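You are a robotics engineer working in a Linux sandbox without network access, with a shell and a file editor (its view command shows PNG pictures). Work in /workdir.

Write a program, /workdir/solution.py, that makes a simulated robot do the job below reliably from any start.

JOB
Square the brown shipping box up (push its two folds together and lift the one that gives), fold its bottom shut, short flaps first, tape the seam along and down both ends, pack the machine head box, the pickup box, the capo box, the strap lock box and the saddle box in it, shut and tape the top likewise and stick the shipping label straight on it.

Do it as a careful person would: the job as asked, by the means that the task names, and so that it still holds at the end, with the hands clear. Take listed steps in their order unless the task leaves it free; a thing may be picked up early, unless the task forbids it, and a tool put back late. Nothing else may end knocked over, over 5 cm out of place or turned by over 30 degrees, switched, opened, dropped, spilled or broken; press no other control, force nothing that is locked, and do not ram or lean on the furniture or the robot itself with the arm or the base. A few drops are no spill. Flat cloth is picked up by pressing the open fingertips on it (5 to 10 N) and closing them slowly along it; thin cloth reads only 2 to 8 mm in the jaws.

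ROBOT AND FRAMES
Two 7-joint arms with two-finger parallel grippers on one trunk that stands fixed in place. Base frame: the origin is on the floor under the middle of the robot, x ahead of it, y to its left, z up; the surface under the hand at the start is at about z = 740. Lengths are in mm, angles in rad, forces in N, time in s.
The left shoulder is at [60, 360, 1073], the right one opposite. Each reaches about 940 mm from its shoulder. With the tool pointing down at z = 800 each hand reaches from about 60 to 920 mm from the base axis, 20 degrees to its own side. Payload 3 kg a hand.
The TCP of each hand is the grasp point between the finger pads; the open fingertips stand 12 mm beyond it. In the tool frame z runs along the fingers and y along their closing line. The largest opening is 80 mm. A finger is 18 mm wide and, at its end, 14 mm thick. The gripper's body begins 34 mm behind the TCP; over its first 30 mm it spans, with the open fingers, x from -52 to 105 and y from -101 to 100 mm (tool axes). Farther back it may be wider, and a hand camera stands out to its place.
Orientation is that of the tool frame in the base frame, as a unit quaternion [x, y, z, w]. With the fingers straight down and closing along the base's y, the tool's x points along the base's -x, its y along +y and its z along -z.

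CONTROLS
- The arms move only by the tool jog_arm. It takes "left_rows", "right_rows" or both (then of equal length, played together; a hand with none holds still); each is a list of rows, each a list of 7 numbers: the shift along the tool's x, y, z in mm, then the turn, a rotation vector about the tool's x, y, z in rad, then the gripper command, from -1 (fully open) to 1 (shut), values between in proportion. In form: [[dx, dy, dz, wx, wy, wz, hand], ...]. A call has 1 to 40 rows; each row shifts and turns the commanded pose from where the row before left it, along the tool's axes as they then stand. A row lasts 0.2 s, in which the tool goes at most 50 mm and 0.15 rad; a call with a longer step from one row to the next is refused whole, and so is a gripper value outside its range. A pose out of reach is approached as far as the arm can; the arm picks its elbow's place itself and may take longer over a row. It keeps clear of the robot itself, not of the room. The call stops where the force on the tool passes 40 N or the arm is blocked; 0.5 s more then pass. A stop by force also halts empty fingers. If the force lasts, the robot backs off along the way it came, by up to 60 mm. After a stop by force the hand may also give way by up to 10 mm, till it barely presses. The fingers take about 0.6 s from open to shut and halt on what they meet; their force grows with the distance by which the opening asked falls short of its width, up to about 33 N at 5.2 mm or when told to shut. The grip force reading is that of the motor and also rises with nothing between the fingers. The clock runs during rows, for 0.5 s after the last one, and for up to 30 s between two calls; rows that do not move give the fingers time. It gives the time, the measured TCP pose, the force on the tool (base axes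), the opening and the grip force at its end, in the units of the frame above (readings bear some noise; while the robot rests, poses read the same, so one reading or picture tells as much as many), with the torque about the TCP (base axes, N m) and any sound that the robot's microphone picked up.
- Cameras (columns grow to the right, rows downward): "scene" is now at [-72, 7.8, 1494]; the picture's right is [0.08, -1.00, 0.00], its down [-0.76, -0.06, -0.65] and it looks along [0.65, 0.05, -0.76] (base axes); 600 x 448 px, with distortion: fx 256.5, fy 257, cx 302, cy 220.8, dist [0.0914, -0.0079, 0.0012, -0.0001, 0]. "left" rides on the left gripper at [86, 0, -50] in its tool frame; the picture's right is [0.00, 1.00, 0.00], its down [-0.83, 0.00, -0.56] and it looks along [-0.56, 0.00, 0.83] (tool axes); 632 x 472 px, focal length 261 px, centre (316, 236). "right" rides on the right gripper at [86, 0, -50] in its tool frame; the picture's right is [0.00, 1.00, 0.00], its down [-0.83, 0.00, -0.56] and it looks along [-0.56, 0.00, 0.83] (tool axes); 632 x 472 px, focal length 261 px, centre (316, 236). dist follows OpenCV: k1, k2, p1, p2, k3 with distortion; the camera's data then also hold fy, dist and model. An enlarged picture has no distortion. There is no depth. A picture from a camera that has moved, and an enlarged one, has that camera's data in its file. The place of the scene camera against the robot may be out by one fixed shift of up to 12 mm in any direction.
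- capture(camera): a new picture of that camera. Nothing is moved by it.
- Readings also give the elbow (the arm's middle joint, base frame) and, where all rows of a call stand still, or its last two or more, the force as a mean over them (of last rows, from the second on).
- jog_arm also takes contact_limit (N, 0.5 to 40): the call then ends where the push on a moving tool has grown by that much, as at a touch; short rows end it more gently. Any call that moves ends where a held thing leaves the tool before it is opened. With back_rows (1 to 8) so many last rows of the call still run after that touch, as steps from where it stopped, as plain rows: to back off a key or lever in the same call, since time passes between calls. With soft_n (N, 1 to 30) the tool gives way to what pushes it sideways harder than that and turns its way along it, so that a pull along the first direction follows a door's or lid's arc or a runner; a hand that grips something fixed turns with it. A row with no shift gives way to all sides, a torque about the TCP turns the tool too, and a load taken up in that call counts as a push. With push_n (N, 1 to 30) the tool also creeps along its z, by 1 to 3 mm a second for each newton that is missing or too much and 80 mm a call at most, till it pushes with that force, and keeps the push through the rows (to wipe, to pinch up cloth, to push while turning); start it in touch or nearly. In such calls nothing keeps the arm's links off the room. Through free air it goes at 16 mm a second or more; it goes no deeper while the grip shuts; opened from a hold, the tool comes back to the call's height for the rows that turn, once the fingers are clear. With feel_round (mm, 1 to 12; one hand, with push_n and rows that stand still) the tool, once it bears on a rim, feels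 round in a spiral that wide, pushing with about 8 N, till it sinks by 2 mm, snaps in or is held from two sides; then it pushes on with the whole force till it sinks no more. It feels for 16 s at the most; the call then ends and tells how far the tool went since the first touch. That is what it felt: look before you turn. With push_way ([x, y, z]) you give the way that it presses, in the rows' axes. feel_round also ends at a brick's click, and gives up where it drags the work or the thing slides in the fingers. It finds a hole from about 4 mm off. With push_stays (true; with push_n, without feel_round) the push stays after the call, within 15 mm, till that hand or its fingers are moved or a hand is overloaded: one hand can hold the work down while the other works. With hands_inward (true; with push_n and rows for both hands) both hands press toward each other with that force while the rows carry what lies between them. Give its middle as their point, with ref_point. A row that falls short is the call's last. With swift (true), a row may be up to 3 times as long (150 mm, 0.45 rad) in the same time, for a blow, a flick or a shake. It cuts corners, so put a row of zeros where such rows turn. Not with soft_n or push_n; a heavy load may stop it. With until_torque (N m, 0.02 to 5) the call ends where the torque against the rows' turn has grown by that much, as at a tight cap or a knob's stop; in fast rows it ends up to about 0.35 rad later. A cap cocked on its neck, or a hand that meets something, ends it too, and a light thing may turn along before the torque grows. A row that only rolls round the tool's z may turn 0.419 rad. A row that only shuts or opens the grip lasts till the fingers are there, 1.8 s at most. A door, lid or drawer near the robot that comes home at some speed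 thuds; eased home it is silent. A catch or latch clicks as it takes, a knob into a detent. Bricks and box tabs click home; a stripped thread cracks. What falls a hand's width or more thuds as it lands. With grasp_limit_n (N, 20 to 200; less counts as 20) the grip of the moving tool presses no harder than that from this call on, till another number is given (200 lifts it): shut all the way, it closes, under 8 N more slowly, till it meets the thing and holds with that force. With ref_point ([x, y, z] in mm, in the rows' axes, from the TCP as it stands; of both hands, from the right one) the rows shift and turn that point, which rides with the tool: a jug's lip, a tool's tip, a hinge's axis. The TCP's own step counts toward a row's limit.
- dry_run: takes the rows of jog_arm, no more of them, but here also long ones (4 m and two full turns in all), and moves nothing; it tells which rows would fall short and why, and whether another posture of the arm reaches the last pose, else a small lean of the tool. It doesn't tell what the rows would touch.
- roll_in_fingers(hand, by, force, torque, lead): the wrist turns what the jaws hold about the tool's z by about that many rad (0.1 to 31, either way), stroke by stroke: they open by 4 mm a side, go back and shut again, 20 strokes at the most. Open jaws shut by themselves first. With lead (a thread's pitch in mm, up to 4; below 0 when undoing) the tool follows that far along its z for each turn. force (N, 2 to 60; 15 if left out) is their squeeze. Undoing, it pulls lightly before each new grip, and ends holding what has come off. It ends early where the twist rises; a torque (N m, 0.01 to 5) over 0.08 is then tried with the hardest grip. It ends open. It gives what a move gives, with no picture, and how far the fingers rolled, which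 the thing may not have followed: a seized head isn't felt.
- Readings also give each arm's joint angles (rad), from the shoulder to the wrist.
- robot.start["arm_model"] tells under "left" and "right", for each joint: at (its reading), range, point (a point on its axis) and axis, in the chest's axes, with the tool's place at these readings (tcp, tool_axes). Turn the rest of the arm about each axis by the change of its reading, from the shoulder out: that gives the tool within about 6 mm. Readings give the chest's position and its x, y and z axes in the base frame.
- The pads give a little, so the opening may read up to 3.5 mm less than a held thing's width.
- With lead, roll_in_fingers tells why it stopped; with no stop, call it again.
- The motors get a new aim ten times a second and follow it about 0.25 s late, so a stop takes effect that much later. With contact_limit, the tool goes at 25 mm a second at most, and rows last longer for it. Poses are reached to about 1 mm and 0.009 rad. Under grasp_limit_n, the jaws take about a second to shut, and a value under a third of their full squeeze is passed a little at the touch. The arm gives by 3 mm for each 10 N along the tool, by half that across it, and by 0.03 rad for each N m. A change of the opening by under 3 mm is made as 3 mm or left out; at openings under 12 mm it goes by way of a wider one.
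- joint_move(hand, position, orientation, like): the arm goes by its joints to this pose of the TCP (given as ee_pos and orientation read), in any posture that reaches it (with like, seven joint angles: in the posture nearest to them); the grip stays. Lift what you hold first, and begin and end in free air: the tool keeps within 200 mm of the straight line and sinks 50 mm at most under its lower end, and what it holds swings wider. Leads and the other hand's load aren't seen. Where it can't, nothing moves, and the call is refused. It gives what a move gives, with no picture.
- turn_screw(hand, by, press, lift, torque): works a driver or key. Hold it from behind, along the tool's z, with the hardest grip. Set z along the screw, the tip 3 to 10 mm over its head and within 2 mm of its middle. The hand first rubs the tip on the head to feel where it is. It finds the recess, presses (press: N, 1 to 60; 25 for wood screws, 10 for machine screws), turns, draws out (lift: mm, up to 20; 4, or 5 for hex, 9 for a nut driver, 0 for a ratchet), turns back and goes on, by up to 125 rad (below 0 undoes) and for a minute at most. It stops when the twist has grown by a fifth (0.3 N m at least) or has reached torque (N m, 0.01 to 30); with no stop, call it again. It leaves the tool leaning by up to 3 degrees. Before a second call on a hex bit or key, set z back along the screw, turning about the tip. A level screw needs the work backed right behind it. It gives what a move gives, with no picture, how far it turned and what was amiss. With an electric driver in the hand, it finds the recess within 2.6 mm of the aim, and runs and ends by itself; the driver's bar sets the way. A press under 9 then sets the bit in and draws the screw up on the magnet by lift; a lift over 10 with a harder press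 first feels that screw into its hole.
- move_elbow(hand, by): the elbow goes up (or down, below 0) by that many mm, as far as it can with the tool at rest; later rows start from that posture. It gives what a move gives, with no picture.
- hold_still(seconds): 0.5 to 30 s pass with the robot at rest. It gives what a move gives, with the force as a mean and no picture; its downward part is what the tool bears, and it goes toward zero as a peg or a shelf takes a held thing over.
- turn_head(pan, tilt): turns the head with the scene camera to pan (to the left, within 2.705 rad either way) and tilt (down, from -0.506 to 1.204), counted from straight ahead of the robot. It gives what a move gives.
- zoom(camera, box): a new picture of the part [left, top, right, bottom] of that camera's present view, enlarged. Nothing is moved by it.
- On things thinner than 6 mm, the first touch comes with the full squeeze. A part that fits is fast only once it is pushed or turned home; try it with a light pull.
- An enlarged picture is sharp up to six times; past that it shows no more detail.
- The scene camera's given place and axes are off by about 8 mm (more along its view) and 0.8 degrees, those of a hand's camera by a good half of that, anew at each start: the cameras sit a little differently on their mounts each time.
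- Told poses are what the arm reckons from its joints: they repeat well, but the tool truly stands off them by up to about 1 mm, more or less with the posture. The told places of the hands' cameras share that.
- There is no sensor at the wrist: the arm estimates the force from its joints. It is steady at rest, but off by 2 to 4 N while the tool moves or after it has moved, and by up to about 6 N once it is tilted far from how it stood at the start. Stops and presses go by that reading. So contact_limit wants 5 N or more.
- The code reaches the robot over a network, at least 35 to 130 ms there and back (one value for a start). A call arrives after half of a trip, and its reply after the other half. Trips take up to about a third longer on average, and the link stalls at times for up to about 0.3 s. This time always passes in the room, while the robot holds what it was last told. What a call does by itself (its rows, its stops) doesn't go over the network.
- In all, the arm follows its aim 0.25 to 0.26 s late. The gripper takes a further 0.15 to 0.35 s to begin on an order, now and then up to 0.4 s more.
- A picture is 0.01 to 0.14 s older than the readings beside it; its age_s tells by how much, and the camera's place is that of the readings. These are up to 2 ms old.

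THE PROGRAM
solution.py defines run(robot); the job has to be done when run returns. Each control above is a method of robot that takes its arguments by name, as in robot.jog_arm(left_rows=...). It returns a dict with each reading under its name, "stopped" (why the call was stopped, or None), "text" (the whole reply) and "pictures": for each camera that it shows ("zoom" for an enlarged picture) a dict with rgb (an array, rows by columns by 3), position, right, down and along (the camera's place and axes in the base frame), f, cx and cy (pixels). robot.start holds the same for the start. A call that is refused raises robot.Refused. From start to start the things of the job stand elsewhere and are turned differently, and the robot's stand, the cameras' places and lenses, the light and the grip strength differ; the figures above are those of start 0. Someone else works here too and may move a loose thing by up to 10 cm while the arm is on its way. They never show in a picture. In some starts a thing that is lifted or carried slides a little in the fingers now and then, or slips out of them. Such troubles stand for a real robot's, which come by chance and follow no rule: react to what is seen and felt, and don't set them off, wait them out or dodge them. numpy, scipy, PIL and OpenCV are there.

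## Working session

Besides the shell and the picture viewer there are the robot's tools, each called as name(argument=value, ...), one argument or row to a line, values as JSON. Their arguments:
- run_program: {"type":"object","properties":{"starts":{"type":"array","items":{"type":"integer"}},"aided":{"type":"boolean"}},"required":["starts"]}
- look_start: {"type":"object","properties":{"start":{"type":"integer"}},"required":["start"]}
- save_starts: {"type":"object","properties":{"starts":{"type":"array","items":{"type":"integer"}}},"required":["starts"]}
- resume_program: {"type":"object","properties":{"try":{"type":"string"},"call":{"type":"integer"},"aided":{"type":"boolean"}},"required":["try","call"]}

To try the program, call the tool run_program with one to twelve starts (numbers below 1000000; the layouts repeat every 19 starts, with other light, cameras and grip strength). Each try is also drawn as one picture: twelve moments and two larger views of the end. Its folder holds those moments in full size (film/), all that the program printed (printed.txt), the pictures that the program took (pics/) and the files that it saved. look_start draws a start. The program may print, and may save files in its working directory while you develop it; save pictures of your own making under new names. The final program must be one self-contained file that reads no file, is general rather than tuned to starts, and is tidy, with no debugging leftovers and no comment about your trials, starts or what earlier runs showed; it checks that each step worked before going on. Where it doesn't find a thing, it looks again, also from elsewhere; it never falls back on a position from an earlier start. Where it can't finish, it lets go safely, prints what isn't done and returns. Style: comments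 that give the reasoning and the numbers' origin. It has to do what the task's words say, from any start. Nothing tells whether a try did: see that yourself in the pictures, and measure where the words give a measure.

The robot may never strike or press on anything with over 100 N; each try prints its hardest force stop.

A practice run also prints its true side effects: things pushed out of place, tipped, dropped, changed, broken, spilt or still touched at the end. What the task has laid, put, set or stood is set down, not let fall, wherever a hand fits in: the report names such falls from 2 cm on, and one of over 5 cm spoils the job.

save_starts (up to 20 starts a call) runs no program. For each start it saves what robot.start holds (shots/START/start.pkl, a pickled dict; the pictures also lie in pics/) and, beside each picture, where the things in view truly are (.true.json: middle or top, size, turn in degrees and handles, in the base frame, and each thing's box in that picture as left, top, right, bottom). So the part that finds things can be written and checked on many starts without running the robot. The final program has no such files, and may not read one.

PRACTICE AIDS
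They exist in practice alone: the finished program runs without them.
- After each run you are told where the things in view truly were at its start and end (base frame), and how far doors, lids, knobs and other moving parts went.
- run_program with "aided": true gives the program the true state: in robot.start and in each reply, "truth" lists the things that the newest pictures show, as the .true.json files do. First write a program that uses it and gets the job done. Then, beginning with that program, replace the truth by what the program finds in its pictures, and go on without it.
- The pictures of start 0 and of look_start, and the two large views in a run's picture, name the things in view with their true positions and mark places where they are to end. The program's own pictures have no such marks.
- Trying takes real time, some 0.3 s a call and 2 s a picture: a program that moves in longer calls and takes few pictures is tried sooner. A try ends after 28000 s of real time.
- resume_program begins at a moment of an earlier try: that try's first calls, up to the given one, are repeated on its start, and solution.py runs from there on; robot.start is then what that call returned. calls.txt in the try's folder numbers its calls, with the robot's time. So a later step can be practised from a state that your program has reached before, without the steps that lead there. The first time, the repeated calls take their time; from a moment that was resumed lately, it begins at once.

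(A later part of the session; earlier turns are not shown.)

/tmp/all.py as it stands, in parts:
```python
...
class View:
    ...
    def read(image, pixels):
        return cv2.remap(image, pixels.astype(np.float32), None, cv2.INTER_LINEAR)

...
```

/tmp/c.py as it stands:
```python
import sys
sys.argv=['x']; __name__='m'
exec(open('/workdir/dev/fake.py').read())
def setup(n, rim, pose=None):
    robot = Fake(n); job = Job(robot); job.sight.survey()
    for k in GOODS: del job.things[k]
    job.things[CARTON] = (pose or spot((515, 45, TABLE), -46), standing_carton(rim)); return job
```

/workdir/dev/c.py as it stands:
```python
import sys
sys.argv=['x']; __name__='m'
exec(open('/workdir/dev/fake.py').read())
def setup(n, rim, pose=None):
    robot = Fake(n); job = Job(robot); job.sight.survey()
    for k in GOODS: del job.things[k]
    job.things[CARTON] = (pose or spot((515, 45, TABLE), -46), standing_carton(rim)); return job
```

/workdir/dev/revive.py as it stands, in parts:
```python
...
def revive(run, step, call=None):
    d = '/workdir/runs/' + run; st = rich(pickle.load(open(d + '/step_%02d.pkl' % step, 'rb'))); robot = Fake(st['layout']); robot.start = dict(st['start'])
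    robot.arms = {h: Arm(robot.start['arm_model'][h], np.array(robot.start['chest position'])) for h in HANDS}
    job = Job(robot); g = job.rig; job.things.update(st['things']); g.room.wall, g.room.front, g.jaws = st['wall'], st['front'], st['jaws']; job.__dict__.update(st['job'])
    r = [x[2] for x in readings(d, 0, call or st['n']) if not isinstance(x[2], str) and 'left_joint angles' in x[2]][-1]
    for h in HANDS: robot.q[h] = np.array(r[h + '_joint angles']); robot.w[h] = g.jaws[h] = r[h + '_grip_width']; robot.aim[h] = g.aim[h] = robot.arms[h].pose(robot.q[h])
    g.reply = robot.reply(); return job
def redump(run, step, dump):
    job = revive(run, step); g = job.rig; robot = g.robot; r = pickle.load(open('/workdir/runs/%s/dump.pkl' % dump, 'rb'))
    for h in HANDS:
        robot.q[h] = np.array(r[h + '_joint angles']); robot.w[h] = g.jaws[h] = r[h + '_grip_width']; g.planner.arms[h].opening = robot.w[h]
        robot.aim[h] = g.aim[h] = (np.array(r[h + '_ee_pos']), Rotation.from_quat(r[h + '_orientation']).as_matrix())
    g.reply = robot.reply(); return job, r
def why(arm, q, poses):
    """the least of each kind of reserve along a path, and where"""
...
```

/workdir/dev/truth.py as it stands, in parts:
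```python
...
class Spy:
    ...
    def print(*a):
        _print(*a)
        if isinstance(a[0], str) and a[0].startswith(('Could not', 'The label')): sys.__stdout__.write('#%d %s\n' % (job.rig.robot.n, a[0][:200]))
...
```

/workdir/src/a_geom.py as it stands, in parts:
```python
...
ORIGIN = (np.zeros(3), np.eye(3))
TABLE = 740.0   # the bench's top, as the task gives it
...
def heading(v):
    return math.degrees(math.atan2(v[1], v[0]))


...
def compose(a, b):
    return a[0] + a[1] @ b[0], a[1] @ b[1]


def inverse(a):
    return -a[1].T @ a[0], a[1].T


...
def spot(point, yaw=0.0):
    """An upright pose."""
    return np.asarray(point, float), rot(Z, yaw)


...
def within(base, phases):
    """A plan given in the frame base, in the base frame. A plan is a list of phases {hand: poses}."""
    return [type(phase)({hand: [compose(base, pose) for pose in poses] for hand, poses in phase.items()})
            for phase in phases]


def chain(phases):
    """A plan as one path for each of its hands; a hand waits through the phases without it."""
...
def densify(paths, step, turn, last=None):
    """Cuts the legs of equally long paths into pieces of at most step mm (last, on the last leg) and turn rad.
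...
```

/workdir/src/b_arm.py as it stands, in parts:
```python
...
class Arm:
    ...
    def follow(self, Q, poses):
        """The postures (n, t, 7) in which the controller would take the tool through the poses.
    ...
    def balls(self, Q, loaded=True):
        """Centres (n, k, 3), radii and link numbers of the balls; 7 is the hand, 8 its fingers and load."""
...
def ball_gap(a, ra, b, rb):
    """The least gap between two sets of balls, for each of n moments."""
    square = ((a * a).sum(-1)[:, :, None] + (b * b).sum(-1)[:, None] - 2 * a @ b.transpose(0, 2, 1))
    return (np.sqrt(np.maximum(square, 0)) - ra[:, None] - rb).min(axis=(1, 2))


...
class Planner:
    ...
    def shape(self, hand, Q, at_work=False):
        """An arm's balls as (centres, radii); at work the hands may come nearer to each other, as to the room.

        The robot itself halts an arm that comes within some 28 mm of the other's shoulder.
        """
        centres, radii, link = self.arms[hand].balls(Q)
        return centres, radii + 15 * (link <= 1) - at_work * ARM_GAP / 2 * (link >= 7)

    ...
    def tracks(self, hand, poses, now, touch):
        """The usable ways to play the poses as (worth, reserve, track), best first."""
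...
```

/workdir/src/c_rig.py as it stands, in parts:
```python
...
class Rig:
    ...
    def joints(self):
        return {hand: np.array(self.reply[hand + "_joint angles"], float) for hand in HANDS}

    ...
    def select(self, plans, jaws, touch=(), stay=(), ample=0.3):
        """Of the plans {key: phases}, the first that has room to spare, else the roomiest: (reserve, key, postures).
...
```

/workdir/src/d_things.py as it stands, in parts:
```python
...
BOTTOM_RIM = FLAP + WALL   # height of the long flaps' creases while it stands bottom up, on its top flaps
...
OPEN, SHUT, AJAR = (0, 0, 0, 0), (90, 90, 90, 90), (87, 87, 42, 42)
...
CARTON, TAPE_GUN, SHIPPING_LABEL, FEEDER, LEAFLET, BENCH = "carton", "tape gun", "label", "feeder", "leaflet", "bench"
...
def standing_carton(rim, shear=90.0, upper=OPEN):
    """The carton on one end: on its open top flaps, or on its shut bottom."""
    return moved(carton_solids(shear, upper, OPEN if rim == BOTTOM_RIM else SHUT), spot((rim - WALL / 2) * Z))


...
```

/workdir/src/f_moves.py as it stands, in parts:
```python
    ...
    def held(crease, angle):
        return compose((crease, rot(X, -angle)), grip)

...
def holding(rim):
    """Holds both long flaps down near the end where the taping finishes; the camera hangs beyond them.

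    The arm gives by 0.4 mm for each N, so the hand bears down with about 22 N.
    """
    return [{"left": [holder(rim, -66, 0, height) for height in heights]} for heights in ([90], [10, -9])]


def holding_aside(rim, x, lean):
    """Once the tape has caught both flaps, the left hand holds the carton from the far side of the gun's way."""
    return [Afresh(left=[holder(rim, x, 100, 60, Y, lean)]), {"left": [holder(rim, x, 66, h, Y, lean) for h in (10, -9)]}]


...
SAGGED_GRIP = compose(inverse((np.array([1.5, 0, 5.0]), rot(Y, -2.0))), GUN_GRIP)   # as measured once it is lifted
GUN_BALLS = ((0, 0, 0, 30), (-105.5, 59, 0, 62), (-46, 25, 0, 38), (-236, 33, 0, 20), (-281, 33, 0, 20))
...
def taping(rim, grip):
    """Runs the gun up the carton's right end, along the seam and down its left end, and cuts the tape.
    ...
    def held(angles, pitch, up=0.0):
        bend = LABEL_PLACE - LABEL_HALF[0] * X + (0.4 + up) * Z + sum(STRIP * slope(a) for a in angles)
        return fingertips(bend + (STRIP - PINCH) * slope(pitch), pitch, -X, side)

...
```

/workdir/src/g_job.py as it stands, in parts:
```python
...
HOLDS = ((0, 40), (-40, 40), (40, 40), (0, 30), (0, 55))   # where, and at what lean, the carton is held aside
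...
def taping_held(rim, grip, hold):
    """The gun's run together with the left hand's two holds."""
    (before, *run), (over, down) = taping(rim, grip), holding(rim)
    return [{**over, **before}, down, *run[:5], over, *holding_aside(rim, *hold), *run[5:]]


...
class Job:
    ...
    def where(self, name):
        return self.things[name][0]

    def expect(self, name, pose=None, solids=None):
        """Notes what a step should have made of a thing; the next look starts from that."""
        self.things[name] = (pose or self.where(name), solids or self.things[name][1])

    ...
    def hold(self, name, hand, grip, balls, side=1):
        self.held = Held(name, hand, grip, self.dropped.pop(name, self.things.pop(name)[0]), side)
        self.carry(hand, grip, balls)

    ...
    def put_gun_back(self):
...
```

```bash
cd /workdir; cat dev/revive.py; cat /tmp/a.py; cat dev/brief.sh; cat dev/logs.py
```

```text
"""a Job on the kinematic fake in the state of a run: job = revive('093_start60', step, call)"""
exec(open('/workdir/dev/c.py').read()); exec(open('/workdir/dev/logs.py').read())
_src = open('/workdir/dev/truth.py').read(); exec(_src[_src.index('def rich'):_src.index('def true_carton')])
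def revive(run, step, call=None):
    d = '/workdir/runs/' + run; st = rich(pickle.load(open(d + '/step_%02d.pkl' % step, 'rb'))); robot = Fake(st['layout']); robot.start = dict(st['start'])
    robot.arms = {h: Arm(robot.start['arm_model'][h], np.array(robot.start['chest position'])) for h in HANDS}
    job = Job(robot); g = job.rig; job.things.update(st['things']); g.room.wall, g.room.front, g.jaws = st['wall'], st['front'], st['jaws']; job.__dict__.update(st['job'])
    r = [x[2] for x in readings(d, 0, call or st['n']) if not isinstance(x[2], str) and 'left_joint angles' in x[2]][-1]
    for h in HANDS: robot.q[h] = np.array(r[h + '_joint angles']); robot.w[h] = g.jaws[h] = r[h + '_grip_width']; robot.aim[h] = g.aim[h] = robot.arms[h].pose(robot.q[h])
    g.reply = robot.reply(); return job
def redump(run, step, dump):
    job = revive(run, step); g = job.rig; robot = g.robot; r = pickle.load(open('/workdir/runs/%s/dump.pkl' % dump, 'rb'))
    for h in HANDS:
        robot.q[h] = np.array(r[h + '_joint angles']); robot.w[h] = g.jaws[h] = r[h + '_grip_width']; g.planner.arms[h].opening = robot.w[h]
        robot.aim[h] = g.aim[h] = (np.array(r[h + '_ee_pos']), Rotation.from_quat(r[h + '_orientation']).as_matrix())
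    g.reply = robot.reply(); return job, r
def why(arm, q, poses):
    """the least of each kind of reserve along a path, and where"""
    Q = q[None]; rows = []
    for pose in poses:
        before = Q
        for _ in range(3): Q, off, Jt = arm.step_to(Q, pose)
        ease = np.sqrt(np.abs(np.linalg.eigvalsh(Jt.transpose(0, 2, 1) @ Jt)[:, 0]))
        m = np.minimum(Q - arm.low, arm.high - Q)[0]
        rows.append([m.min() / JOINT_MARGIN - 1, (arm.high[3] + 0.16 * np.sin(Q[0, 4]) - Q[0, 3]) / JOINT_MARGIN - 1, (0.42 - np.abs(Q - before).max()) * 8, ease[0] / 0.04 - 1, m.argmin() + 1])
    rows = np.array(rows); k = rows[:, :4].argmin(0)
    return 'limit q%d %.2f@%d fold %.2f@%d step %.2f@%d ease %.2f@%d' % (rows[k[0], 4], *[v for j in range(4) for v in (rows[k[j], j], k[j])])
exec(open('/workdir/dev/revive.py').read())
np.set_printoptions(precision=2, suppress=True, linewidth=160)
job, r = redump('106_start1002', 6, '116_start1002'); g = job.rig; arm = g.planner.arms['right']
job.hold(TAPE_GUN, 'right', SAGGED_GRIP, GUN_BALLS)
carton = compose(g.aim['right'], inverse(taping(BOTTOM_RIM, SAGGED_GRIP)[0]['right'][0])); print('carton from hand', carton[0], heading(carton[1][:, 0]), 'noted', job.where(CARTON)[0], heading(job.where(CARTON)[1][:, 0]))
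carton = spot((*carton[0][:2], TABLE), heading(carton[1][:, 0])); job.expect(CARTON, carton)
plan = within(carton, taping_held(BOTTOM_RIM, SAGGED_GRIP, (0, 40)))
print('unfit', g.unfit(plan), arm.low, arm.high)
poses = densify({'right': [g.aim['right']] + chain(plan)['right']}, 30, 0.12)[0]['right']; q = g.joints()['right']
for way, n in ((1, 12), (-1, 24)):
    Q = q[None].copy(); last = None
    for k in range(n):
        e = arm.elbow_way(Q, g.aim['right']); e *= np.sign(e[0] @ last if last is not None else way * e[0, 1]); last = e[0]
        if k % 2 == 0:
            tr = arm.follow(Q, poses)[0][0]
            print(Q[0], 'elbow z %.0f' % arm.elbow(Q[0])[2], why(arm, Q[0], poses), 'room %.1f' % g.planner.clearance('right', tr, [CARTON]).min())
        Q = Q + 0.06 * e
        for _ in range(3): Q = arm.step_to(Q, g.aim['right'])[0]
        if Q[0, 1] > 1.72: break
for h in HOLDS:
    res = g.select({0: within(carton, taping_held(BOTTOM_RIM, SAGGED_GRIP, h))}, {'left': 80}, [CARTON]); print(h, res[0], res[2] and res[2]['right'])
#!/bin/bash
# dev/brief.sh RUN : the unusual lines of each trace
for d in /workdir/runs/$1_start*; do echo "--- $(basename $d) $(grep -c . $d/trace.txt)"; grep -h "Could not\|leant\|REFUSED\|UNSEEN\|FAILED\|thud\|Traceback\|askew" $d/trace.txt | cut -c1-170 | head -${2:-8}; done
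import pickle, glob, numpy as np
np.set_printoptions(precision=2, suppress=True, linewidth=200)
def readings(d, lo=0, hi=9999):
    with open(d + '/log.pkl', 'rb') as f:
        while True:
            try: n, name, r, *kw = pickle.load(f)
            except Exception: return
            if n > hi: return
            if n >= lo: yield n, name, r, (kw or [None])[0]
```

```bash
cd /workdir; cat src/f_moves.py
```

```text
# ---------------------------------------------------------------- the hands' paths
# Each function gives a plan in the frame of the thing that is worked on. Its first phase is where
# the hands wait in free air while the thing is looked at once more.

TIP_EDGE = np.array([-FINGER_HALF_WIDTH, 0, TIP])   # the fingertips' edge on the side away from the camera
END, SIDE = HALF_LONG + BOARD, HALF_SHORT + BOARD    # the outer faces of the carton's walls


def both(pairs):
    return {"left": [pair[0] for pair in pairs], "right": [pair[1] for pair in pairs]}


def squaring(offset):
    """Pushes the flat carton's folds together and lifts the right one; offset is along the folds.

    The left fingers lean outwards so that their fold cannot climb, the right ones inwards so that
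    theirs does. The pushes are overlaps: the arms give, and 15 mm in all make the 17 N that open it.
    """
    def pair(shear, left_push, right_push, up=0.0, shift=0.0):
        lean = np.interp(shear, [40, 90], [10, 40])
        # The upright carton is as high as the left wrist, so that hand leans further out and rises as it opens.
        out, lift = np.interp(shear, [45, 75], [6, 10]), np.interp(shear, [62, 80], [0, 10])
        # The rising wall meets the corners of that hand's block, and the carton shifts.
        block = [43 * slope(out) + back * slope(90 + out) + lift * Z for back in (57, 94)]
        gap = max(0, BOARD * sin(shear - 6) - 0.5, *((x * sin(shear) - z * cos(shear) + BOARD) / sin(shear) for x, _, z in block))
        shift = max(shift, gap)
        fold = (np.array([shift + 2 * HALF_LONG - right_push, offset, BOARD + up]) + 2 * HALF_SHORT * slope(shear)
                + BOARD * max(sin(lean), cos(shear - 90 - lean)) * slope(lean))
        return (tool_at((shift - gap + left_push, offset, 3.4 + up + lift), frame(-slope(90 + out), -X), TIP_EDGE),
                tool_at(fold, frame(-slope(90 + lean), slope(lean)), TIP_EDGE - 7 * Z))

    start = [(2, -2), (2, 0), (2, 2), (2, 4), (3, 4), (4, 4), (5, 4), (6, 4), (6, 6), (6, 8), (6, 9), (6, 9)]
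    rise = [(a, np.interp(a, [6, 20, 45], [9, 3, 1.5])) for a in [*range(8, 20, 2), *range(20, 102, 3)]]
    # While the right finger bears down on it, the carton cannot slide back: it does so as it gets flat.
    back = [pair(a, 0, np.interp(a, [35, 45, 101], [-8, -1, -2]), shift=np.interp(a, [36, 65], [0, 42]))
            for a in range(96, 34, -4)]
    return [both([pair(2, -6, -6, 110)]), both([pair(2, -6, -6, 45)]), both([pair(2, -6, -6)]),
            both([pair(a, push, push) for a, push in start + rise]),
            both(back + [(shifted(back[-1][0], 120 * Z), shifted(back[-1][1], 60 * Z + 20 * X))])]


def standing_up(shear, nearer, pitch, yaw, side):
    """Takes the lying carton by its upper long flap and stands it on its top flaps, where it lay or a little nearer.

    The hand is pitched where its body, 100 to either side, would otherwise meet the bench.
    """
    high = BOARD + 2 * HALF_SHORT * sin(shear)
    start = np.array([HALF_LONG + 2 * HALF_SHORT * cos(shear), -WALL / 2, high])
    end = np.array([HALF_LONG + 2 * HALF_SHORT * cos(shear), HALF_SHORT * sin(shear) - nearer, BOTTOM_RIM + 0.5])
    # 20 mm deep on the flap, and towards the carton's centre of mass.
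    grip = (np.array([-58 * cos(shear), 20 - FLAP, BOARD / 2]), rot(Z, yaw) @ frame(Y, side * X))

    def held(crease, angle):
        return compose((crease, rot(X, -angle)), grip)

    turned = []
    for angle in steps(pitch, 90, 12):
        share = (angle - pitch) / (90 - pitch)
        crease = start + (end - start) * share
        crease[2] = BOTTOM_RIM * sin(angle) + high * cos(angle) + 10   # the lowest edge just clears the bench
        turned.append(held(crease, angle))
    grasp, stood = held(start - 0.6 * pitch * Z, pitch), held(end, 90)
    before = shifted(grasp, -55 * rot(Z, yaw) @ Y)
    return [{"right": poses} for poses in ([before], [grasp], turned, [stood], [shifted(stood, 55 * Z)])]


def overbending(rim, shear, beyond, goal, sides):
    """Holds the standing carton by both short flaps, racks it past square and sets it down square.

    The creases spring back by about half of what they were bent, so only that makes them rest square.
    """
    def pair(pose, angle, up):
        along = rot(Z, angle) @ X
        return [compose(pose, (end * (HALF_LONG * X + BOARD / 2 * np.cross(along, Z))
                               + (rim - BOARD + FLAP - 22 + up) * Z, frame(-Z, end * side * along)))
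                for end, side in zip((-1, 1), sides)]

    racked = [pair(ORIGIN, angle, 6) for angle in steps(shear, beyond, 20)]
    racked += [pair(between(ORIGIN, goal, share), beyond + (90 - beyond) * share, 6) for share in steps(0, 1, 0.25)]
    return [both([pair(ORIGIN, shear, 90)]), both([pair(ORIGIN, shear, 0)]), both(racked),
            both([pair(goal, 90, 0)]), both([pair(goal, 90, 70)])]


def on_flap(crease, out, angle, along, off=BOARD):
    """A point of a flap folded in by angle: along from its crease, and off its inner face."""
    return crease + along * (cos(angle) * Z - sin(angle) * out) + off * (cos(angle) * out + sin(angle) * Z)


def end_grip(rim, angle, side, back=0.0):
    """The right hand on the end of the near long flap, its fingers along the crease."""
    crease = np.array([HALF_LONG - 13, -HALF_SHORT, rim])
    way = on_flap(0, -Y, angle, 1, 0)
    R = frame(-cos(15) * X - sin(15) * way, side * way)
    return on_flap(crease, -Y, angle, 55, BOARD / 2) - back * R[:, 2], R


FIRST_BEND = 33


def folding_short(rim, side):
    """Folds both short flaps, then the near long one over them.

    The carton is too light to stand against a crease, so one hand always holds it: the left grips its
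    flap while the right folds the other, whose body then stands before the long flaps' ends as a stop.
    The left flap is first bent in, as far as the other can pass the hand: between the long flaps it keeps
    the walls from racking under the push.
    """
    left_crease, right_crease = (np.array([end * HALF_LONG, 0, rim - BOARD]) for end in (-1, 1))
    # At this lean the left hand fits between the upright long flaps and leaves the near one room to fold.
    leaning = frame(-sin(24) * Y - cos(24) * Z, -Y)

    def left(x, height):
        return tool_at((x, 4, rim + height), leaning, TIP_EDGE)

    def hook(angle):   # with the inner face of one open finger
        x, _, z = on_flap(left_crease, -X, angle, 72)
        return left(x + 40, z - rim)

    def push(angle, off=BOARD):
        # The fingertips only have friction when about square to the flap. They push high up on it, but at
        # most 32 in from the crease, or the hand's body meets the long flaps.
        R = frame(-slope(np.clip(angle, 6, 20)), side * Z)
        point = on_flap(right_crease, X, angle, min(80, 32 / max(sin(angle), 0.1)), off)
        return tool_at(point, R, [-side * FINGER_HALF_WIDTH, 0, TIP])

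    held = left(-HALF_LONG - BOARD / 2, 52)
    return [{"left": [shifted(held, 98 * Z)], "right": [push(0, 60)]},
            {"left": [held], "right": [push(0, 12)]},
            {"left": [compose((left_crease, rot(Y, angle)), shifted(held, -left_crease)) for angle in steps(0, FIRST_BEND, 6)]},
            {"right": [push(angle) for angle in steps(0, 92, 6)]},
            {"left": [hook(angle) for angle in steps(8, 48, 8)] + [left(-2, 20), left(0, -3)]},
            {"right": [shifted(push(92), 12 * Z), shifted(push(92), 30 * Z + 75 * X), end_grip(rim, 0, side, 55)]},
            {"right": [end_grip(rim, 0, side)]},
            {"right": [end_grip(rim, angle, side) for angle in steps(0, 58, 8)]},
            {"left": [left(0, 140)]}]


def holder(rim, x, y, height, outward=-X, lean=30):
    """The left hand's open fingers on the shut flaps; it leans outward, away from the other hand."""
    R = frame(-sin(lean) * outward - cos(lean) * Z, outward)
    return tool_at((x, y, rim + BOARD + height), R, TIP_EDGE * [-1, 1, 1])


def folding_long(rim, side):
    """Hooks the far long flap while the right hand holds the near one, then presses both flat.

    The pads bear little twist, so this is done close to the holding hand. Left alone, the flaps
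    spring back about half way.
    """
    def at(y, height):
        return holder(rim, 56, y, height, lean=15)

    def hook(angle, off=BOARD, up=0.0):
        _, y, z = on_flap(np.array([0, HALF_SHORT, -BOARD]), Y, angle, 75, off)
        return at(y - 40, z + up)

    return [Afresh(left=[hook(0, 16, 50)]), {"left": [hook(0, 16)]},
            {"left": [hook(angle) for angle in steps(0, 46, 8)] + [at(0, 26)]},
            {"right": [end_grip(rim, 58, side, 55)]},
            {"left": [at(0, 8), at(0, -6)]}, {"left": [at(0, 90)]}]


def holding(rim):
    """Holds both long flaps down near the end where the taping finishes; the camera hangs beyond them.

    The arm gives by 0.4 mm for each N, so the hand bears down with about 22 N.
    """
    return [{"left": [holder(rim, -66, 0, height) for height in heights]} for heights in ([90], [10, -9])]


def holding_aside(rim, x, lean):
    """Once the tape has caught both flaps, the left hand holds the carton from the far side of the gun's way."""
    return [Afresh(left=[holder(rim, x, 100, 60, Y, lean)]), {"left": [holder(rim, x, 66, h, Y, lean) for h in (10, -9)]}]


# The hand on the gun's handle, 4 mm clear of the roll. The pads alone cannot bear the gun's nose; at
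# this pitch the handle's end comes to lie under the hand's block.
GUN_GRIP = (np.array([-184.0, 33.0, -4.0]), rot(Y, -26) @ frame(-Z, X))
SAGGED_GRIP = compose(inverse((np.array([1.5, 0, 5.0]), rot(Y, -2.0))), GUN_GRIP)   # as measured once it is lifted
GUN_BALLS = ((0, 0, 0, 30), (-105.5, 59, 0, 62), (-46, 25, 0, 38), (-236, 33, 0, 20), (-281, 33, 0, 20))
HANDLE_WIDTH = 22.0
PRISING = 3.6   # degrees that the handle has turned for each mm by which it prises the jaws open: the pads bear over 15 mm


NEAR_RAKE, FAR_RAKE, CUT_RAKE = 28, -76, -39
# The leaflet shows the tape half of the way down the end walls. It is pressed on at these depths; the roller
# sinks by a few mm more as the jaws give.
TAPE_STOPS = (10, 29, 47)
# The tape sticks from about 4 N on. These overlaps make 7 N on a wall, or as much as the jaws bear, and 10 N on the top.
NEAR_GIVE, TOP_GIVE, FAR_GIVE = 11.0, 4.0, 8.0


def taping(rim, grip):
    """Runs the gun up the carton's right end, along the seam and down its left end, and cuts the tape.

    The roller goes round the edges with a few mm to spare, as it would jam on the boards' steps.
    rake is the nose's lead over the handle.
    """
    high = rim + BOARD

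    def gun(point, rake):
        return compose((np.array(point), rot(Y, rake) @ np.column_stack([-Z, X, -Y])), grip)

    def edge(end, angle, out, rake):
        return gun([end * END, 0, high] + (ROLLER + out) * slope(angle), rake)

    def wall(end, down, out, rake):
        return gun([end * (END + ROLLER + out), 0, high - down], rake)

    def seam(x, out, rake):
        return gun([x, 0, high + ROLLER + out], rake)

    top, middle, low = TAPE_STOPS
    phases = [[wall(1, low, 40, NEAR_RAKE)],
              [wall(1, low, 6, NEAR_RAKE), wall(1, low, -NEAR_GIVE, NEAR_RAKE)],
              *([wall(1, down, -NEAR_GIVE, NEAR_RAKE)] for down in (middle, top)),
              [edge(1, 20, -3, 23), edge(1, 45, 2, 16), edge(1, 70, 4, 10), edge(1, 90, 4, 5), seam(END - 14, 4, -4)],
              [seam(END - 60, -TOP_GIVE, -4)],
              [seam(0, -TOP_GIVE, -20), seam(15 - END, -TOP_GIVE, -35), seam(4 - END, -TOP_GIVE, -40)],
              [edge(-1, 110, 0, -46), edge(-1, 135, 2, 0.8 * FAR_RAKE), edge(-1, 160, 2, 0.9 * FAR_RAKE),
               wall(-1, 5, 0, FAR_RAKE), wall(-1, top, -FAR_GIVE, FAR_RAKE)],
              *([wall(-1, down, -FAR_GIVE, FAR_RAKE)] for down in (middle, low)),
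              [wall(-1, low, -7, -50), wall(-1, low, -4, CUT_RAKE)],
              [wall(-1, low, 50, CUT_RAKE)]]
    return [{"right": poses} for poses in phases]


def fetching_gun(grip):
    return [{"right": [shifted(grip, up * Z)]} for up in (130, 40, 0, 140)]


def dragging_gun(goal, along, pitch, side):
    """Drags the gun over the mat to goal, by whatever part of its handle the hand can get at."""
    grip = (np.array([along, 33.0, -2.0]), rot(Y, pitch) @ frame(-Z, side * X))
    there = compose(goal, grip)
    return [{"right": [pose]} for pose in (shifted(grip, 130 * Z), shifted(grip, 40 * Z), grip, there, shifted(there, 130 * Z))]


def flipping(yaw):
    """Clamps the carton's long walls between the open fingertips and turns it end over end.

    The fingertips only have friction within 8 degrees of square to the wall. So they first close pitched,
    at a yaw to the carton at which both arms reach, and it slides into line between them. They then clamp
    as near the open end as the hands' cameras allow, so that the wrists clear the bench when it is over.
    """
    low, high = 109.0, BOTTOM_RIM + BOARD
    askew = (SIDE + 56 * abs(sin(yaw))) / cos(yaw) - SIDE   # the open fingertips reach 56 to either side

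    def pair(angle, gap, up, pitch=7):
        roll, pitch = rot(Y, angle), pitch * cos(angle) * abs(cos(angle))
        centre = (END * sin(angle) + max(low * cos(angle), (low - high) * cos(angle)) + up) * Z
        return [compose(spot((0, 0, 0), yaw),
                        tool_at(centre + out * (SIDE + gap + FINGER_HALF_WIDTH * abs(sin(pitch))),
                                roll @ frame(-cos(pitch) * out - sin(pitch) * Z, -Z), TIP * Z)) for out in (Y, -Y)]

    return [both([pair(0, askew + 22, 70, 25)]), both([pair(0, askew + 10, 20, 25)]),
            both([pair(0, -1.5, 20, 25), pair(0, 5, 20, 25)]), both([pair(0, 5, 0)]), both([pair(0, -5, 0)]),
            both([pair(angle, -5, 14) for angle in steps(0, 180, 8)]), both([pair(180, -5, -1)]),
            both([pair(180, 10, -1), pair(180, 22, 50)])]


def goods_grip(box, side, pitch=0.0):
    """The hand across a small box's width, towards the end that will face the carton's wall.

    In the carton the hand has to keep 28 off the seam. So it takes a large box 45 from that end, and a small
    one 16 off its middle, which then lies on the pile whichever way round the hand is. The TCP is level with
    the box's top: only so shallow a grip keeps the wrist above the carton's flaps.
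    """
    length, _, height, _ = box
    return (np.array([-side * (length / 2 - 45 if length > 90 else 16), 0, height - abs(pitch) / 8]),
            rot(Y, pitch) @ frame(-Z, side * X))


def goods_jaws(box):
    return min(80, box.width + 30)


def picking(hand, grip, yaw=0.0):
    """Comes down on a small box, or sets it down. At a yaw, the box only swings partly into line."""
    p, R = grip[0], rot(Z, yaw) @ grip[1]
    return [{hand: [(p + by, R)]} for by in (70 * Z - 40 * R[:, 2], 30 * Z, 0 * Z, 60 * Z)]


def stowing(box, hand, end, floor, side, lean):
    """Lowers a small box into the carton: onto the pile in the middle, or towards one end (end = +-1).

    The hand only fits in with its body along the seam, and then has 11 mm of play that way, and more as
    it leans. So it leans to set a box down off the middle, leans the other way to get the shut fingers
    behind it, and shoves it to the end by opening them.
    """
    _, width, height, _ = box

    def at(lean, z, x=None):
        x = np.sign(lean) * (11 if end else -6) + 0.75 * lean if x is None else x
        return np.array([x, -28 * side, z]), frame(-slope(90 + lean), side * Y)

    down = floor + height * cos(lean) + width / 2 * abs(sin(lean))
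    above = TOP_RIM + FLAP + height + 20
    phases = [[at(lean, z)] for z in (above, down + 12, down)]
    if end:
        over, low, back = floor + height + TIP + 12, floor + height + 3, lean - end * 22
        phases += [[at(lean, over), at(0, over), at(back, over)],
                   [at(back, low + 2), at(0, low, -end * 11)], [at(0, low, end * 5)]]
    return [{hand: poses} for poses in phases + [[at(0 if end else lean, above)]]]


def fingertips(point, pitch, way=X, side=1):
    """The hand pointing along way, pitched down, with its fingers one over the other."""
    return tool_at(point, frame(cos(pitch) * way - sin(pitch) * Z, side * np.cross(Z, way)), TIP * Z)


PEELING_JAWS = (72, 60, 48, 36, 24, 12, 0)
PINCH = 19.0   # how much of the label is between the fingers


def peeling(side):
    """Bends the label's free strip up on the lower finger, pinches it and peels it up and forward off the feeder.

    At 60 degrees the hand's body clears the bench. A push along the label would shear it off its backing and
    shove it away. So the finger rises from below, and the strip's end slides a little down its face as it
    follows its arc. The jaws then shut in stages, with that finger staying where it is.
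    """
    def under(angle, depth, jaws):
        end = (STRIP - LABEL_HALF[0]) * X - STRIP * slope(-angle)
        return fingertips(end + depth * slope(-60) + jaws / 2 * slope(30), 60, side=side)

    wide, *narrower, shut = PEELING_JAWS
    low, pinched = shifted(under(0, PINCH + 7, wide), -9 * Z), shifted(under(60, PINCH, shut), 1.5 * Z)
    phases = ([shifted(low, -110 * slope(-60))], [shifted(low, -50 * slope(-60))], [low],
              [under(angle, PINCH + more, wide) for angle, more in ((15, 4.5), (33, 3), (50, 1))],
              *([under(50, PINCH + 1, jaws)] for jaws in narrower), [pinched],
              [shifted(pinched, x * X + z * Z) for x, z in ((13, 18), (40, 65), (40, 125))])
    return [{"right": poses} for poses in phases]


# As on the leaflet, the label lies lengthwise on the near flap; here it keeps 13 from the edge.
LABEL_PLACE = np.array([0, -30, TOP_RIM + BOARD])


def laying(side, lean):
    """Sets the hanging label's far edge on the carton and lowers it strip by strip, drawing back to the right.

    The glue holds on to the lower finger, so the left hand pins the far strip while the right one leaves.
    """
    def held(angles, pitch, up=0.0):
        bend = LABEL_PLACE - LABEL_HALF[0] * X + (0.4 + up) * Z + sum(STRIP * slope(a) for a in angles)
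        return fingertips(bend + (STRIP - PINCH) * slope(pitch), pitch, -X, side)

    def pin(height, back=0.0):
        return holder(TOP_RIM, -46 - back, LABEL_PLACE[1], height, lean=lean)

    hanging = (57, 59)
    laid = [held(hanging, 50), held((42, 32), 55), held((30, 0), 60), held((12, 0), 62), held((0, 0), 65, -1)]
    return [{"left": [pin(70, 110)], "right": [held(hanging, 50, 70)]}, {"right": [held(hanging, 50, 8)]}, {"right": laid},
            {"left": [pin(40, 25), pin(10), pin(-5)]},
            {"right": [shifted(laid[-1], by) for by in (8 * X - 3 * Z, 35 * X + 3 * Z, 60 * X + 70 * Z)]},
            {"left": [pin(70)]}]


def dabbing(side):
    """Brings the open fingertips above each quarter of the label, and then just short of it."""
    def at(quarter, up):
        return tool_at(LABEL_PLACE + quarter * LABEL_HALF[0] / 2 * X + up * Z, frame(-Z, side * X), TIP * Z)

    dabs = [at(quarter, up) for quarter in (-1.5, -0.5, 0.5, 1.5) for up in (12, 4)]
    return [{"right": [pose]} for pose in (at(-1.5, 70), *dabs, at(1.5, 70))]
```

```bash
cd /workdir; time python3 /tmp/a.py 2>&1 | tail -30; cat runs/117_start1005/printed.txt | tail -5; cat runs/118_start1000/printed.txt | tail -5; sed -n 236,262p runs/105_start1000/calls.txt | cut -c1-120
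```

```text
carton from hand [522.41  48.11 740.2 ] -41.32678805510495 noted [522.59  26.6  740.  ] -45.29971991795424
unfit ['right'] [-2.86 -1.73 -2.86  0.1  -2.86 -0.58 -3.65] [2.86 1.73 2.86 3.04 2.86 3.12 2.08]
[-0.96  1.52  1.46  1.91 -1.15  0.27  0.09] elbow z 1079 limit q2 0.71@0 fold 4.15@28 step 1.19@12 ease 0.20@12 room 141.4
[-0.97  1.58  1.49  1.9  -1.23  0.32  0.13] elbow z 1064 limit q2 0.22@2 fold 4.00@28 step 2.13@12 ease 1.28@12 room 141.4
[-0.97  1.64  1.52  1.89 -1.3   0.37  0.15] elbow z 1047 limit q2 -0.30@1 fold 3.90@28 step 2.37@12 ease 2.03@11 room 141.4
[-0.97  1.71  1.56  1.88 -1.38  0.43  0.18] elbow z 1029 limit q2 -0.85@1 fold 3.81@27 step 2.44@46 ease 2.48@5 room 137.0
[-0.96  1.52  1.46  1.91 -1.15  0.27  0.09] elbow z 1079 limit q2 0.71@0 fold 4.15@28 step 1.19@12 ease 0.20@12 room 141.4
[-0.96  1.47  1.43  1.92 -1.07  0.23  0.04] elbow z 1094 limit q6 -8.52@42 fold 3.80@22 step 1.02@12 ease -0.05@12 room 78.3
[-0.95  1.42  1.41  1.93 -0.98  0.19 -0.01] elbow z 1107 limit q6 -8.63@42 fold 3.81@22 step 1.18@23 ease 0.67@13 room 78.2
[-0.95  1.38  1.39  1.94 -0.89  0.16 -0.06] elbow z 1119 limit q6 -8.70@42 fold 3.83@22 step 1.22@23 ease 0.60@21 room 78.1
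[-0.95  1.34  1.38  1.96 -0.8   0.14 -0.12] elbow z 1129 limit q6 -8.75@42 fold 3.85@22 step 1.25@24 ease 0.51@22 room 78.1
[-0.94  1.31  1.37  1.97 -0.71  0.12 -0.19] elbow z 1139 limit q6 -8.80@42 fold 3.87@22 step 1.28@24 ease 0.43@22 room 78.1
[-0.94  1.28  1.36  1.98 -0.61  0.1  -0.26] elbow z 1148 limit q6 -8.83@42 fold 3.89@21 step 1.31@24 ease 0.34@22 room 78.1
[-0.93  1.25  1.36  1.99 -0.52  0.09 -0.33] elbow z 1155 limit q6 -8.86@42 fold 3.92@21 step 1.35@24 ease 0.27@22 room 78.1
[-0.93  1.23  1.36  2.   -0.43  0.07 -0.4 ] elbow z 1163 limit q6 -8.88@42 fold 3.96@22 step 1.41@24 ease 0.22@22 room 78.0
[-0.93  1.21  1.36  2.01 -0.34  0.07 -0.47] elbow z 1169 limit q6 -8.90@42 fold 4.01@22 step 1.48@24 ease 0.18@22 room 78.0
[-0.92  1.19  1.36  2.01 -0.24  0.06 -0.54] elbow z 1176 limit q6 -8.92@42 fold 4.08@22 step 1.57@24 ease 0.18@22 room 78.0
[-0.92  1.17  1.36  2.02 -0.15  0.06 -0.61] elbow z 1182 limit q6 -8.94@42 fold 4.16@22 step 1.67@24 ease 0.17@23 room 78.0
(0, 40) -4.5064580678211286e-07 [-0.97  1.61  1.5   1.9  -1.27  0.34  0.14]
(-40, 40) -1.9517720772910252e-13 [-0.97  1.61  1.5   1.9  -1.27  0.34  0.14]
(40, 40) -1.9517720772910252e-13 [-0.97  1.61  1.5   1.9  -1.27  0.34  0.14]
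(0, 30) -0.2725833116525772 [-0.97  1.61  1.5   1.9  -1.27  0.34  0.14]
(0, 55) -1.9517720772910252e-13 [-0.97  1.61  1.5   1.9  -1.27  0.34  0.14]
[[-0.723, -0.892, 1.236, 2.543, 1.412, 0.883, -1.1], [-0.332, 0.175, 0.791, 2.325, -0.625, -0.483, 0.225]]
[[0.449, 0.271, -0.274, 1.922, 0.653, 1.431, -2.388], [0.047, 0.527, 1.333, 2.199, -2.169, 1.108, 1.408]]
236 413.5 s jog_arm
237 414.6 s jog_arm
238 415.6 s jog_arm
239 417.9 s jog_arm
240 419.3 s jog_arm
241 421.6 s joint_move
242 423.4 s joint_move
243 425.3 s joint_move
244 426.2 s joint_move
245 429.2 s jog_arm
246 436.0 s jog_arm
247 443.3 s jog_arm
248 444.7 s jog_arm
249 446.1 s jog_arm
250 452.8 s jog_arm
251 454.8 s jog_arm
252 455.8 s jog_arm
253 458.4 s joint_move
254 460.9 s joint_move
255 465.7 s joint_move
256 467.1 s joint_move
257 468.4 s joint_move
258 470.1 s joint_move
259 471.7 s joint_move
260 473.2 s joint_move
261 475.6 s joint_move
262 477.4 s joint_move
real	0m6.840s
user	0m6.667s
sys	0m0.127s
```

```bash
cd /workdir; cat > /tmp/b.py <<'E'
exec(open('/workdir/dev/revive.py').read())
np.set_printoptions(precision=2, suppress=True, linewidth=160)
job, r = redump('106_start1005', 6, '117_start1005'); g = job.rig; arm = g.planner.arms['left']
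job.hold(TAPE_GUN, 'right', SAGGED_GRIP, GUN_BALLS)
carton = compose(g.aim['right'], inverse(taping(BOTTOM_RIM, SAGGED_GRIP)[5]['right'][-1])); print('carton from hand', carton[0], heading(carton[1][:, 0]), 'noted', job.where(CARTON)[0], heading(job.where(CARTON)[1][:, 0]))
carton = compose(g.aim['left'], inverse(holding(BOTTOM_RIM)[0]['left'][0])); print('carton from left', carton[0], heading(carton[1][:, 0]))
carton = spot((*carton[0][:2], TABLE), heading(carton[1][:, 0])); job.expect(CARTON, carton, standing_carton(BOTTOM_RIM, upper=SHUT))
print(g.joints())
for h in HOLDS + ((-60, 40), (0, 65), (-40, 55), (40, 55), (-40, 30), (40, 30)):
    plan = within(carton, taping_held(BOTTOM_RIM, SAGGED_GRIP, h))[8:]
    res = g.select({0: plan}, {}, [CARTON], ['right']); 
    poses = densify({'left': chain(plan)['left'][:1] + chain(plan)['left']}, 30, 0.12)[0]['left']
    t = g.planner.tracks('left', poses, g.joints()['left'], [CARTON])
    rp = densify({'right': [g.aim['right']] + chain(plan)['right']}, 30, 0.12)[0]['right']
    rt = g.planner.arms['right'].follow(g.joints()['right'][None], rp)[0][0]
    gaps = [ball_gap(*g.planner.shape('left', x[2][-1:], True), *g.planner.shape('right', rt, True)).min() for x in t]
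    print(h, '%.2f' % res[0], len(t), np.array([x[1] for x in t[:6]]), np.sort(gaps)[::-1][:4])
print(why(g.planner.arms['right'], g.joints()['right'], rp), rt[-1])
c, rad, link = g.planner.arms['right'].balls(rt); cl, rl, ll = g.planner.arms['left'].balls(t[0][2][-1:])
d = np.linalg.norm(c[:, :, None] - cl[0][None, None], axis=-1) - rad[:, None] - rl
k = np.unravel_index(d.argmin(), d.shape); print(d.min(), k, link[k[1]], ll[k[2]], len(rt))
E
python3 /tmp/b.py 2>&1 | tail -30; sed -n 205,240p runs/105_start1005/calls.txt | tr '\n' ';' | cut -c1-900
```

```text
carton from hand [524.57  52.38 741.4 ] -41.564600237123315 noted [521.46  52.34 740.  ] -42.21739388642763
carton from left [522.48  52.62 740.15] -41.68637466353783
{'left': array([-0.72, -0.89,  1.24,  2.54,  1.41,  0.88, -1.1 ]), 'right': array([-0.33,  0.17,  0.79,  2.33, -0.62, -0.48,  0.23])}
(0, 40) -9.00 30 [1.5 1.5 1.5 1.5 1.5 1.5] [-37.5  -37.5  -42.78 -43.19]
(-40, 40) -9.00 29 [1.5 1.5 1.5 1.5 1.5 1.5] [-37.5  -37.5  -37.5  -43.05]
(40, 40) -9.00 29 [1.5 1.5 1.5 1.5 1.5 1.5] [-38.73 -46.06 -46.38 -51.55]
(0, 30) -9.00 28 [1.5 1.5 1.5 1.5 1.5 1.5] [-37.5 -37.5 -37.5 -37.5]
(0, 55) -9.00 25 [1.5 1.5 1.5 1.5 1.5 1.5] [-48.16 -51.34 -52.69 -58.17]
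(-60, 40) -9.00 25 [1.5 1.5 1.5 1.5 1.5 1.5] [-37.5 -37.5 -37.5 -37.5]
(0, 65) -9.00 25 [1.5 1.5 1.5 1.5 1.5 1.5] [-47.82 -50.81 -52.56 -54.  ]
(-40, 55) -9.00 27 [1.5 1.5 1.5 1.5 1.5 1.5] [-37.5  -42.98 -44.59 -46.55]
(40, 55) -9.00 27 [1.5 1.5 1.5 1.5 1.5 1.5] [-47.46 -48.64 -48.64 -53.78]
(-40, 30) -9.00 31 [1.5 1.5 1.5 1.5 1.5 1.5] [-37.5 -37.5 -37.5 -37.5]
(40, 30) -9.00 28 [1.5 1.5 1.5 1.5 1.5 1.5] [-37.5  -37.5  -37.5  -41.92]
limit q6 -8.44@24 fold 3.92@0 step 1.11@2 ease 0.78@0 [ 0.88  0.66  0.71  1.94  1.05 -1.2  -1.55]
-88.59326057826331 (np.int64(13), np.int64(15), np.int64(6)) 5 2 33
205 348.9 s jog_arm;206 350.6 s jog_arm;207 353.3 s jog_arm;208 356.4 s joint_move;209 358.1 s joint_move;210 360.2 s joint_move;211 362.8 s joint_move;212 364.0 s joint_move;213 365.9 s joint_move;214 367.6 s joint_move;215 368.6 s move_elbow;216 368.8 s zoom;217 369.0 s zoom;218 369.8 s zoom;219 370.0 s zoom;220 370.2 s zoom;221 374.1 s jog_arm;222 376.9 s jog_arm;223 378.4 s jog_arm;224 379.8 s jog_arm;225 386.6 s jog_arm;226 387.6 s jog_arm;227 388.6 s jog_arm;228 389.6 s jog_arm;229 390.7 s jog_arm;230 392.9 s jog_arm;231 394.3 s jog_arm;232 399.5 s hold_still;233 400.8 s jog_arm;234 402.8 s joint_move;235 404.6 s joint_move;236 408.7 s joint_move;237 410.9 s joint_move;238 412.5 s joint_move;239 414.1 s joint_move;240 415.6 s jog_arm;
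```

```bash
cd /workdir; cat > /tmp/c.py <<'E'
exec(open('/workdir/dev/revive.py').read())
np.set_printoptions(precision=2, suppress=True, linewidth=160)
job, r = redump('106_start1000', 6, '118_start1000'); g = job.rig; arm = g.planner.arms['right']
job.hold(TAPE_GUN, 'right', SAGGED_GRIP, GUN_BALLS)
carton = compose(g.aim['left'], inverse(holding_aside(BOTTOM_RIM, 0, 40)[0]['left'][0])); print('carton from left', carton[0], heading(carton[1][:, 0]))
carton = spot((*carton[0][:2], TABLE), heading(carton[1][:, 0])); job.expect(CARTON, carton, standing_carton(BOTTOM_RIM, upper=SHUT))
print(g.joints(), job.held.home[0], heading(job.held.home[1][:, 0]))
g.robot.verbose = True
old = g.swing
def swing(hand, goal, pose=None):
    q0 = g.joints()[hand]; ok = old(hand, goal, pose); print('swing', hand, q0, goal, ok, g.joints()[hand]); return ok
g.swing = swing
sel = g.select
def select(*a, **k):
    res = sel(*a, **k); print('select', res); return res
g.select = select
try: job.put_gun_back(); print('ok')
except Failed as e: print('failed', e)
E
python3 /tmp/c.py 2>&1 | tail -30; sed -n 252,290p runs/105_start1000/calls.txt | tr '\n' ';' | cut -c1-900; cat runs/105_start1000/printed.txt
```

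```text
carton from left [492.79  77.26 738.64] -42.013403141879714
{'left': array([ 0.45,  0.27, -0.27,  1.92,  0.65,  1.43, -2.39]), 'right': array([ 0.05,  0.53,  1.33,  2.2 , -2.17,  1.11,  1.41])} [ 563.9  -323.17  769.  ] -3.4619117483378696
select (np.float64(0.16817764704825944), 0, {'left': array([ 0.1 , -1.1 ,  0.  ,  2.65,  0.  ,  1.55,  0.1 ]), 'right': array([-0.73, -0.25,  0.86,  2.75, -2.43, -0.15, -0.46])})
swing left [ 0.45  0.27 -0.27  1.92  0.65  1.43 -2.39] [ 0.1  -1.1   0.    2.65  0.    1.55  0.1 ] True [ 0.1  -1.1  -0.    2.65  0.    1.55  0.1 ]
swing right [ 0.05  0.53  1.33  2.2  -2.17  1.11  1.41] [-0.73 -0.25  0.86  2.75 -2.43 -0.15 -0.46] True [-0.73 -0.25  0.86  2.75 -2.43 -0.15 -0.46]
ok
252 455.8 s jog_arm;253 458.4 s joint_move;254 460.9 s joint_move;255 465.7 s joint_move;256 467.1 s joint_move;257 468.4 s joint_move;258 470.1 s joint_move;259 471.7 s joint_move;260 473.2 s joint_move;261 475.6 s joint_move;262 477.4 s joint_move;263 479.2 s hold_still;264 480.3 s joint_move;265 481.4 s joint_move;266 484.6 s joint_move;267 486.9 s joint_move;268 489.6 s joint_move;269 491.1 s joint_move;270 493.1 s joint_move;271 493.9 s joint_move;272 496.1 s joint_move;273 498.6 s joint_move;274 500.9 s joint_move;275 502.9 s joint_move;276 504.5 s joint_move;277 506.1 s joint_move;278 509.1 s joint_move;279 510.7 s joint_move;280 513.1 s jog_arm;281 516.1 s jog_arm;282 517.9 s jog_arm;283 519.7 s jog_arm;284 521.9 s joint_move;285 523.9 s joint_move;286 525.9 s joint_move;287 527.8 s joint_move;288 527.9 s zoom;289 528.1 s zoom;290 528.4 s zoom;
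Could not tape its bottom: no posture of the arms serves for the move.
Could not pack the machine head box: stopped (left hand): the held thing left the tool; the commanded pose is now the measured one.
```

```bash
cd /workdir; cat > /tmp/b.py <<'E'
exec(open('/workdir/dev/revive.py').read())
np.set_printoptions(precision=2, suppress=True, linewidth=160)
job, r = redump('106_start1005', 6, '117_start1005'); g = job.rig; arm = g.planner.arms['right']
job.hold(TAPE_GUN, 'right', SAGGED_GRIP, GUN_BALLS)
carton = compose(g.aim['left'], inverse(holding(BOTTOM_RIM)[0]['left'][0]))
carton = spot((*carton[0][:2], TABLE), heading(carton[1][:, 0])); job.expect(CARTON, carton, standing_carton(BOTTOM_RIM, upper=SHUT))
print('grip now', compose(inverse(compose(carton, compose(taping(BOTTOM_RIM, ORIGIN)[5]['right'][-1], ORIGIN))), g.aim['right']), SAGGED_GRIP)
plan = within(carton, taping(BOTTOM_RIM, SAGGED_GRIP))
dense, legs = densify({'right': chain(plan)['right'][:1] + chain(plan)['right']}, 30, 0.12); poses = dense['right']
t = g.planner.tracks('right', poses, g.joints()['right'], [CARTON])
k5 = np.argmin([np.linalg.norm(p[0] - g.aim['right'][0]) for p in poses]); print(k5, len(poses))
for w, res, tr in t[:8]: print('%.2f %.2f' % (w, res), tr[0], tr[k5], why(arm, tr[0], poses))
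print(t[0][2][:k5 + 8])
back = arm.follow(g.joints()['right'][None], poses[k5::-1])[0][0]; print(back[::-1])
E
python3 /tmp/b.py 2>&1 | tail -70
```

```text
grip now (array([-187.04,   34.61,   -2.59]), array([[ 0.91,  0.  ,  0.4 ],
       [ 0.  , -1.  , -0.  ],
       [ 0.4 ,  0.  , -0.91]])) (array([-185.7 ,   33.  ,   -2.52]), array([[ 0.91,  0.  ,  0.41],
       [ 0.  , -1.  ,  0.  ],
       [ 0.41,  0.  , -0.91]]))
14 45
Traceback (most recent call last):
  File "/tmp/b.py", line 13, in <module>
    print(t[0][2][:k5 + 8])
          ~^^^
IndexError: list index out of range
```

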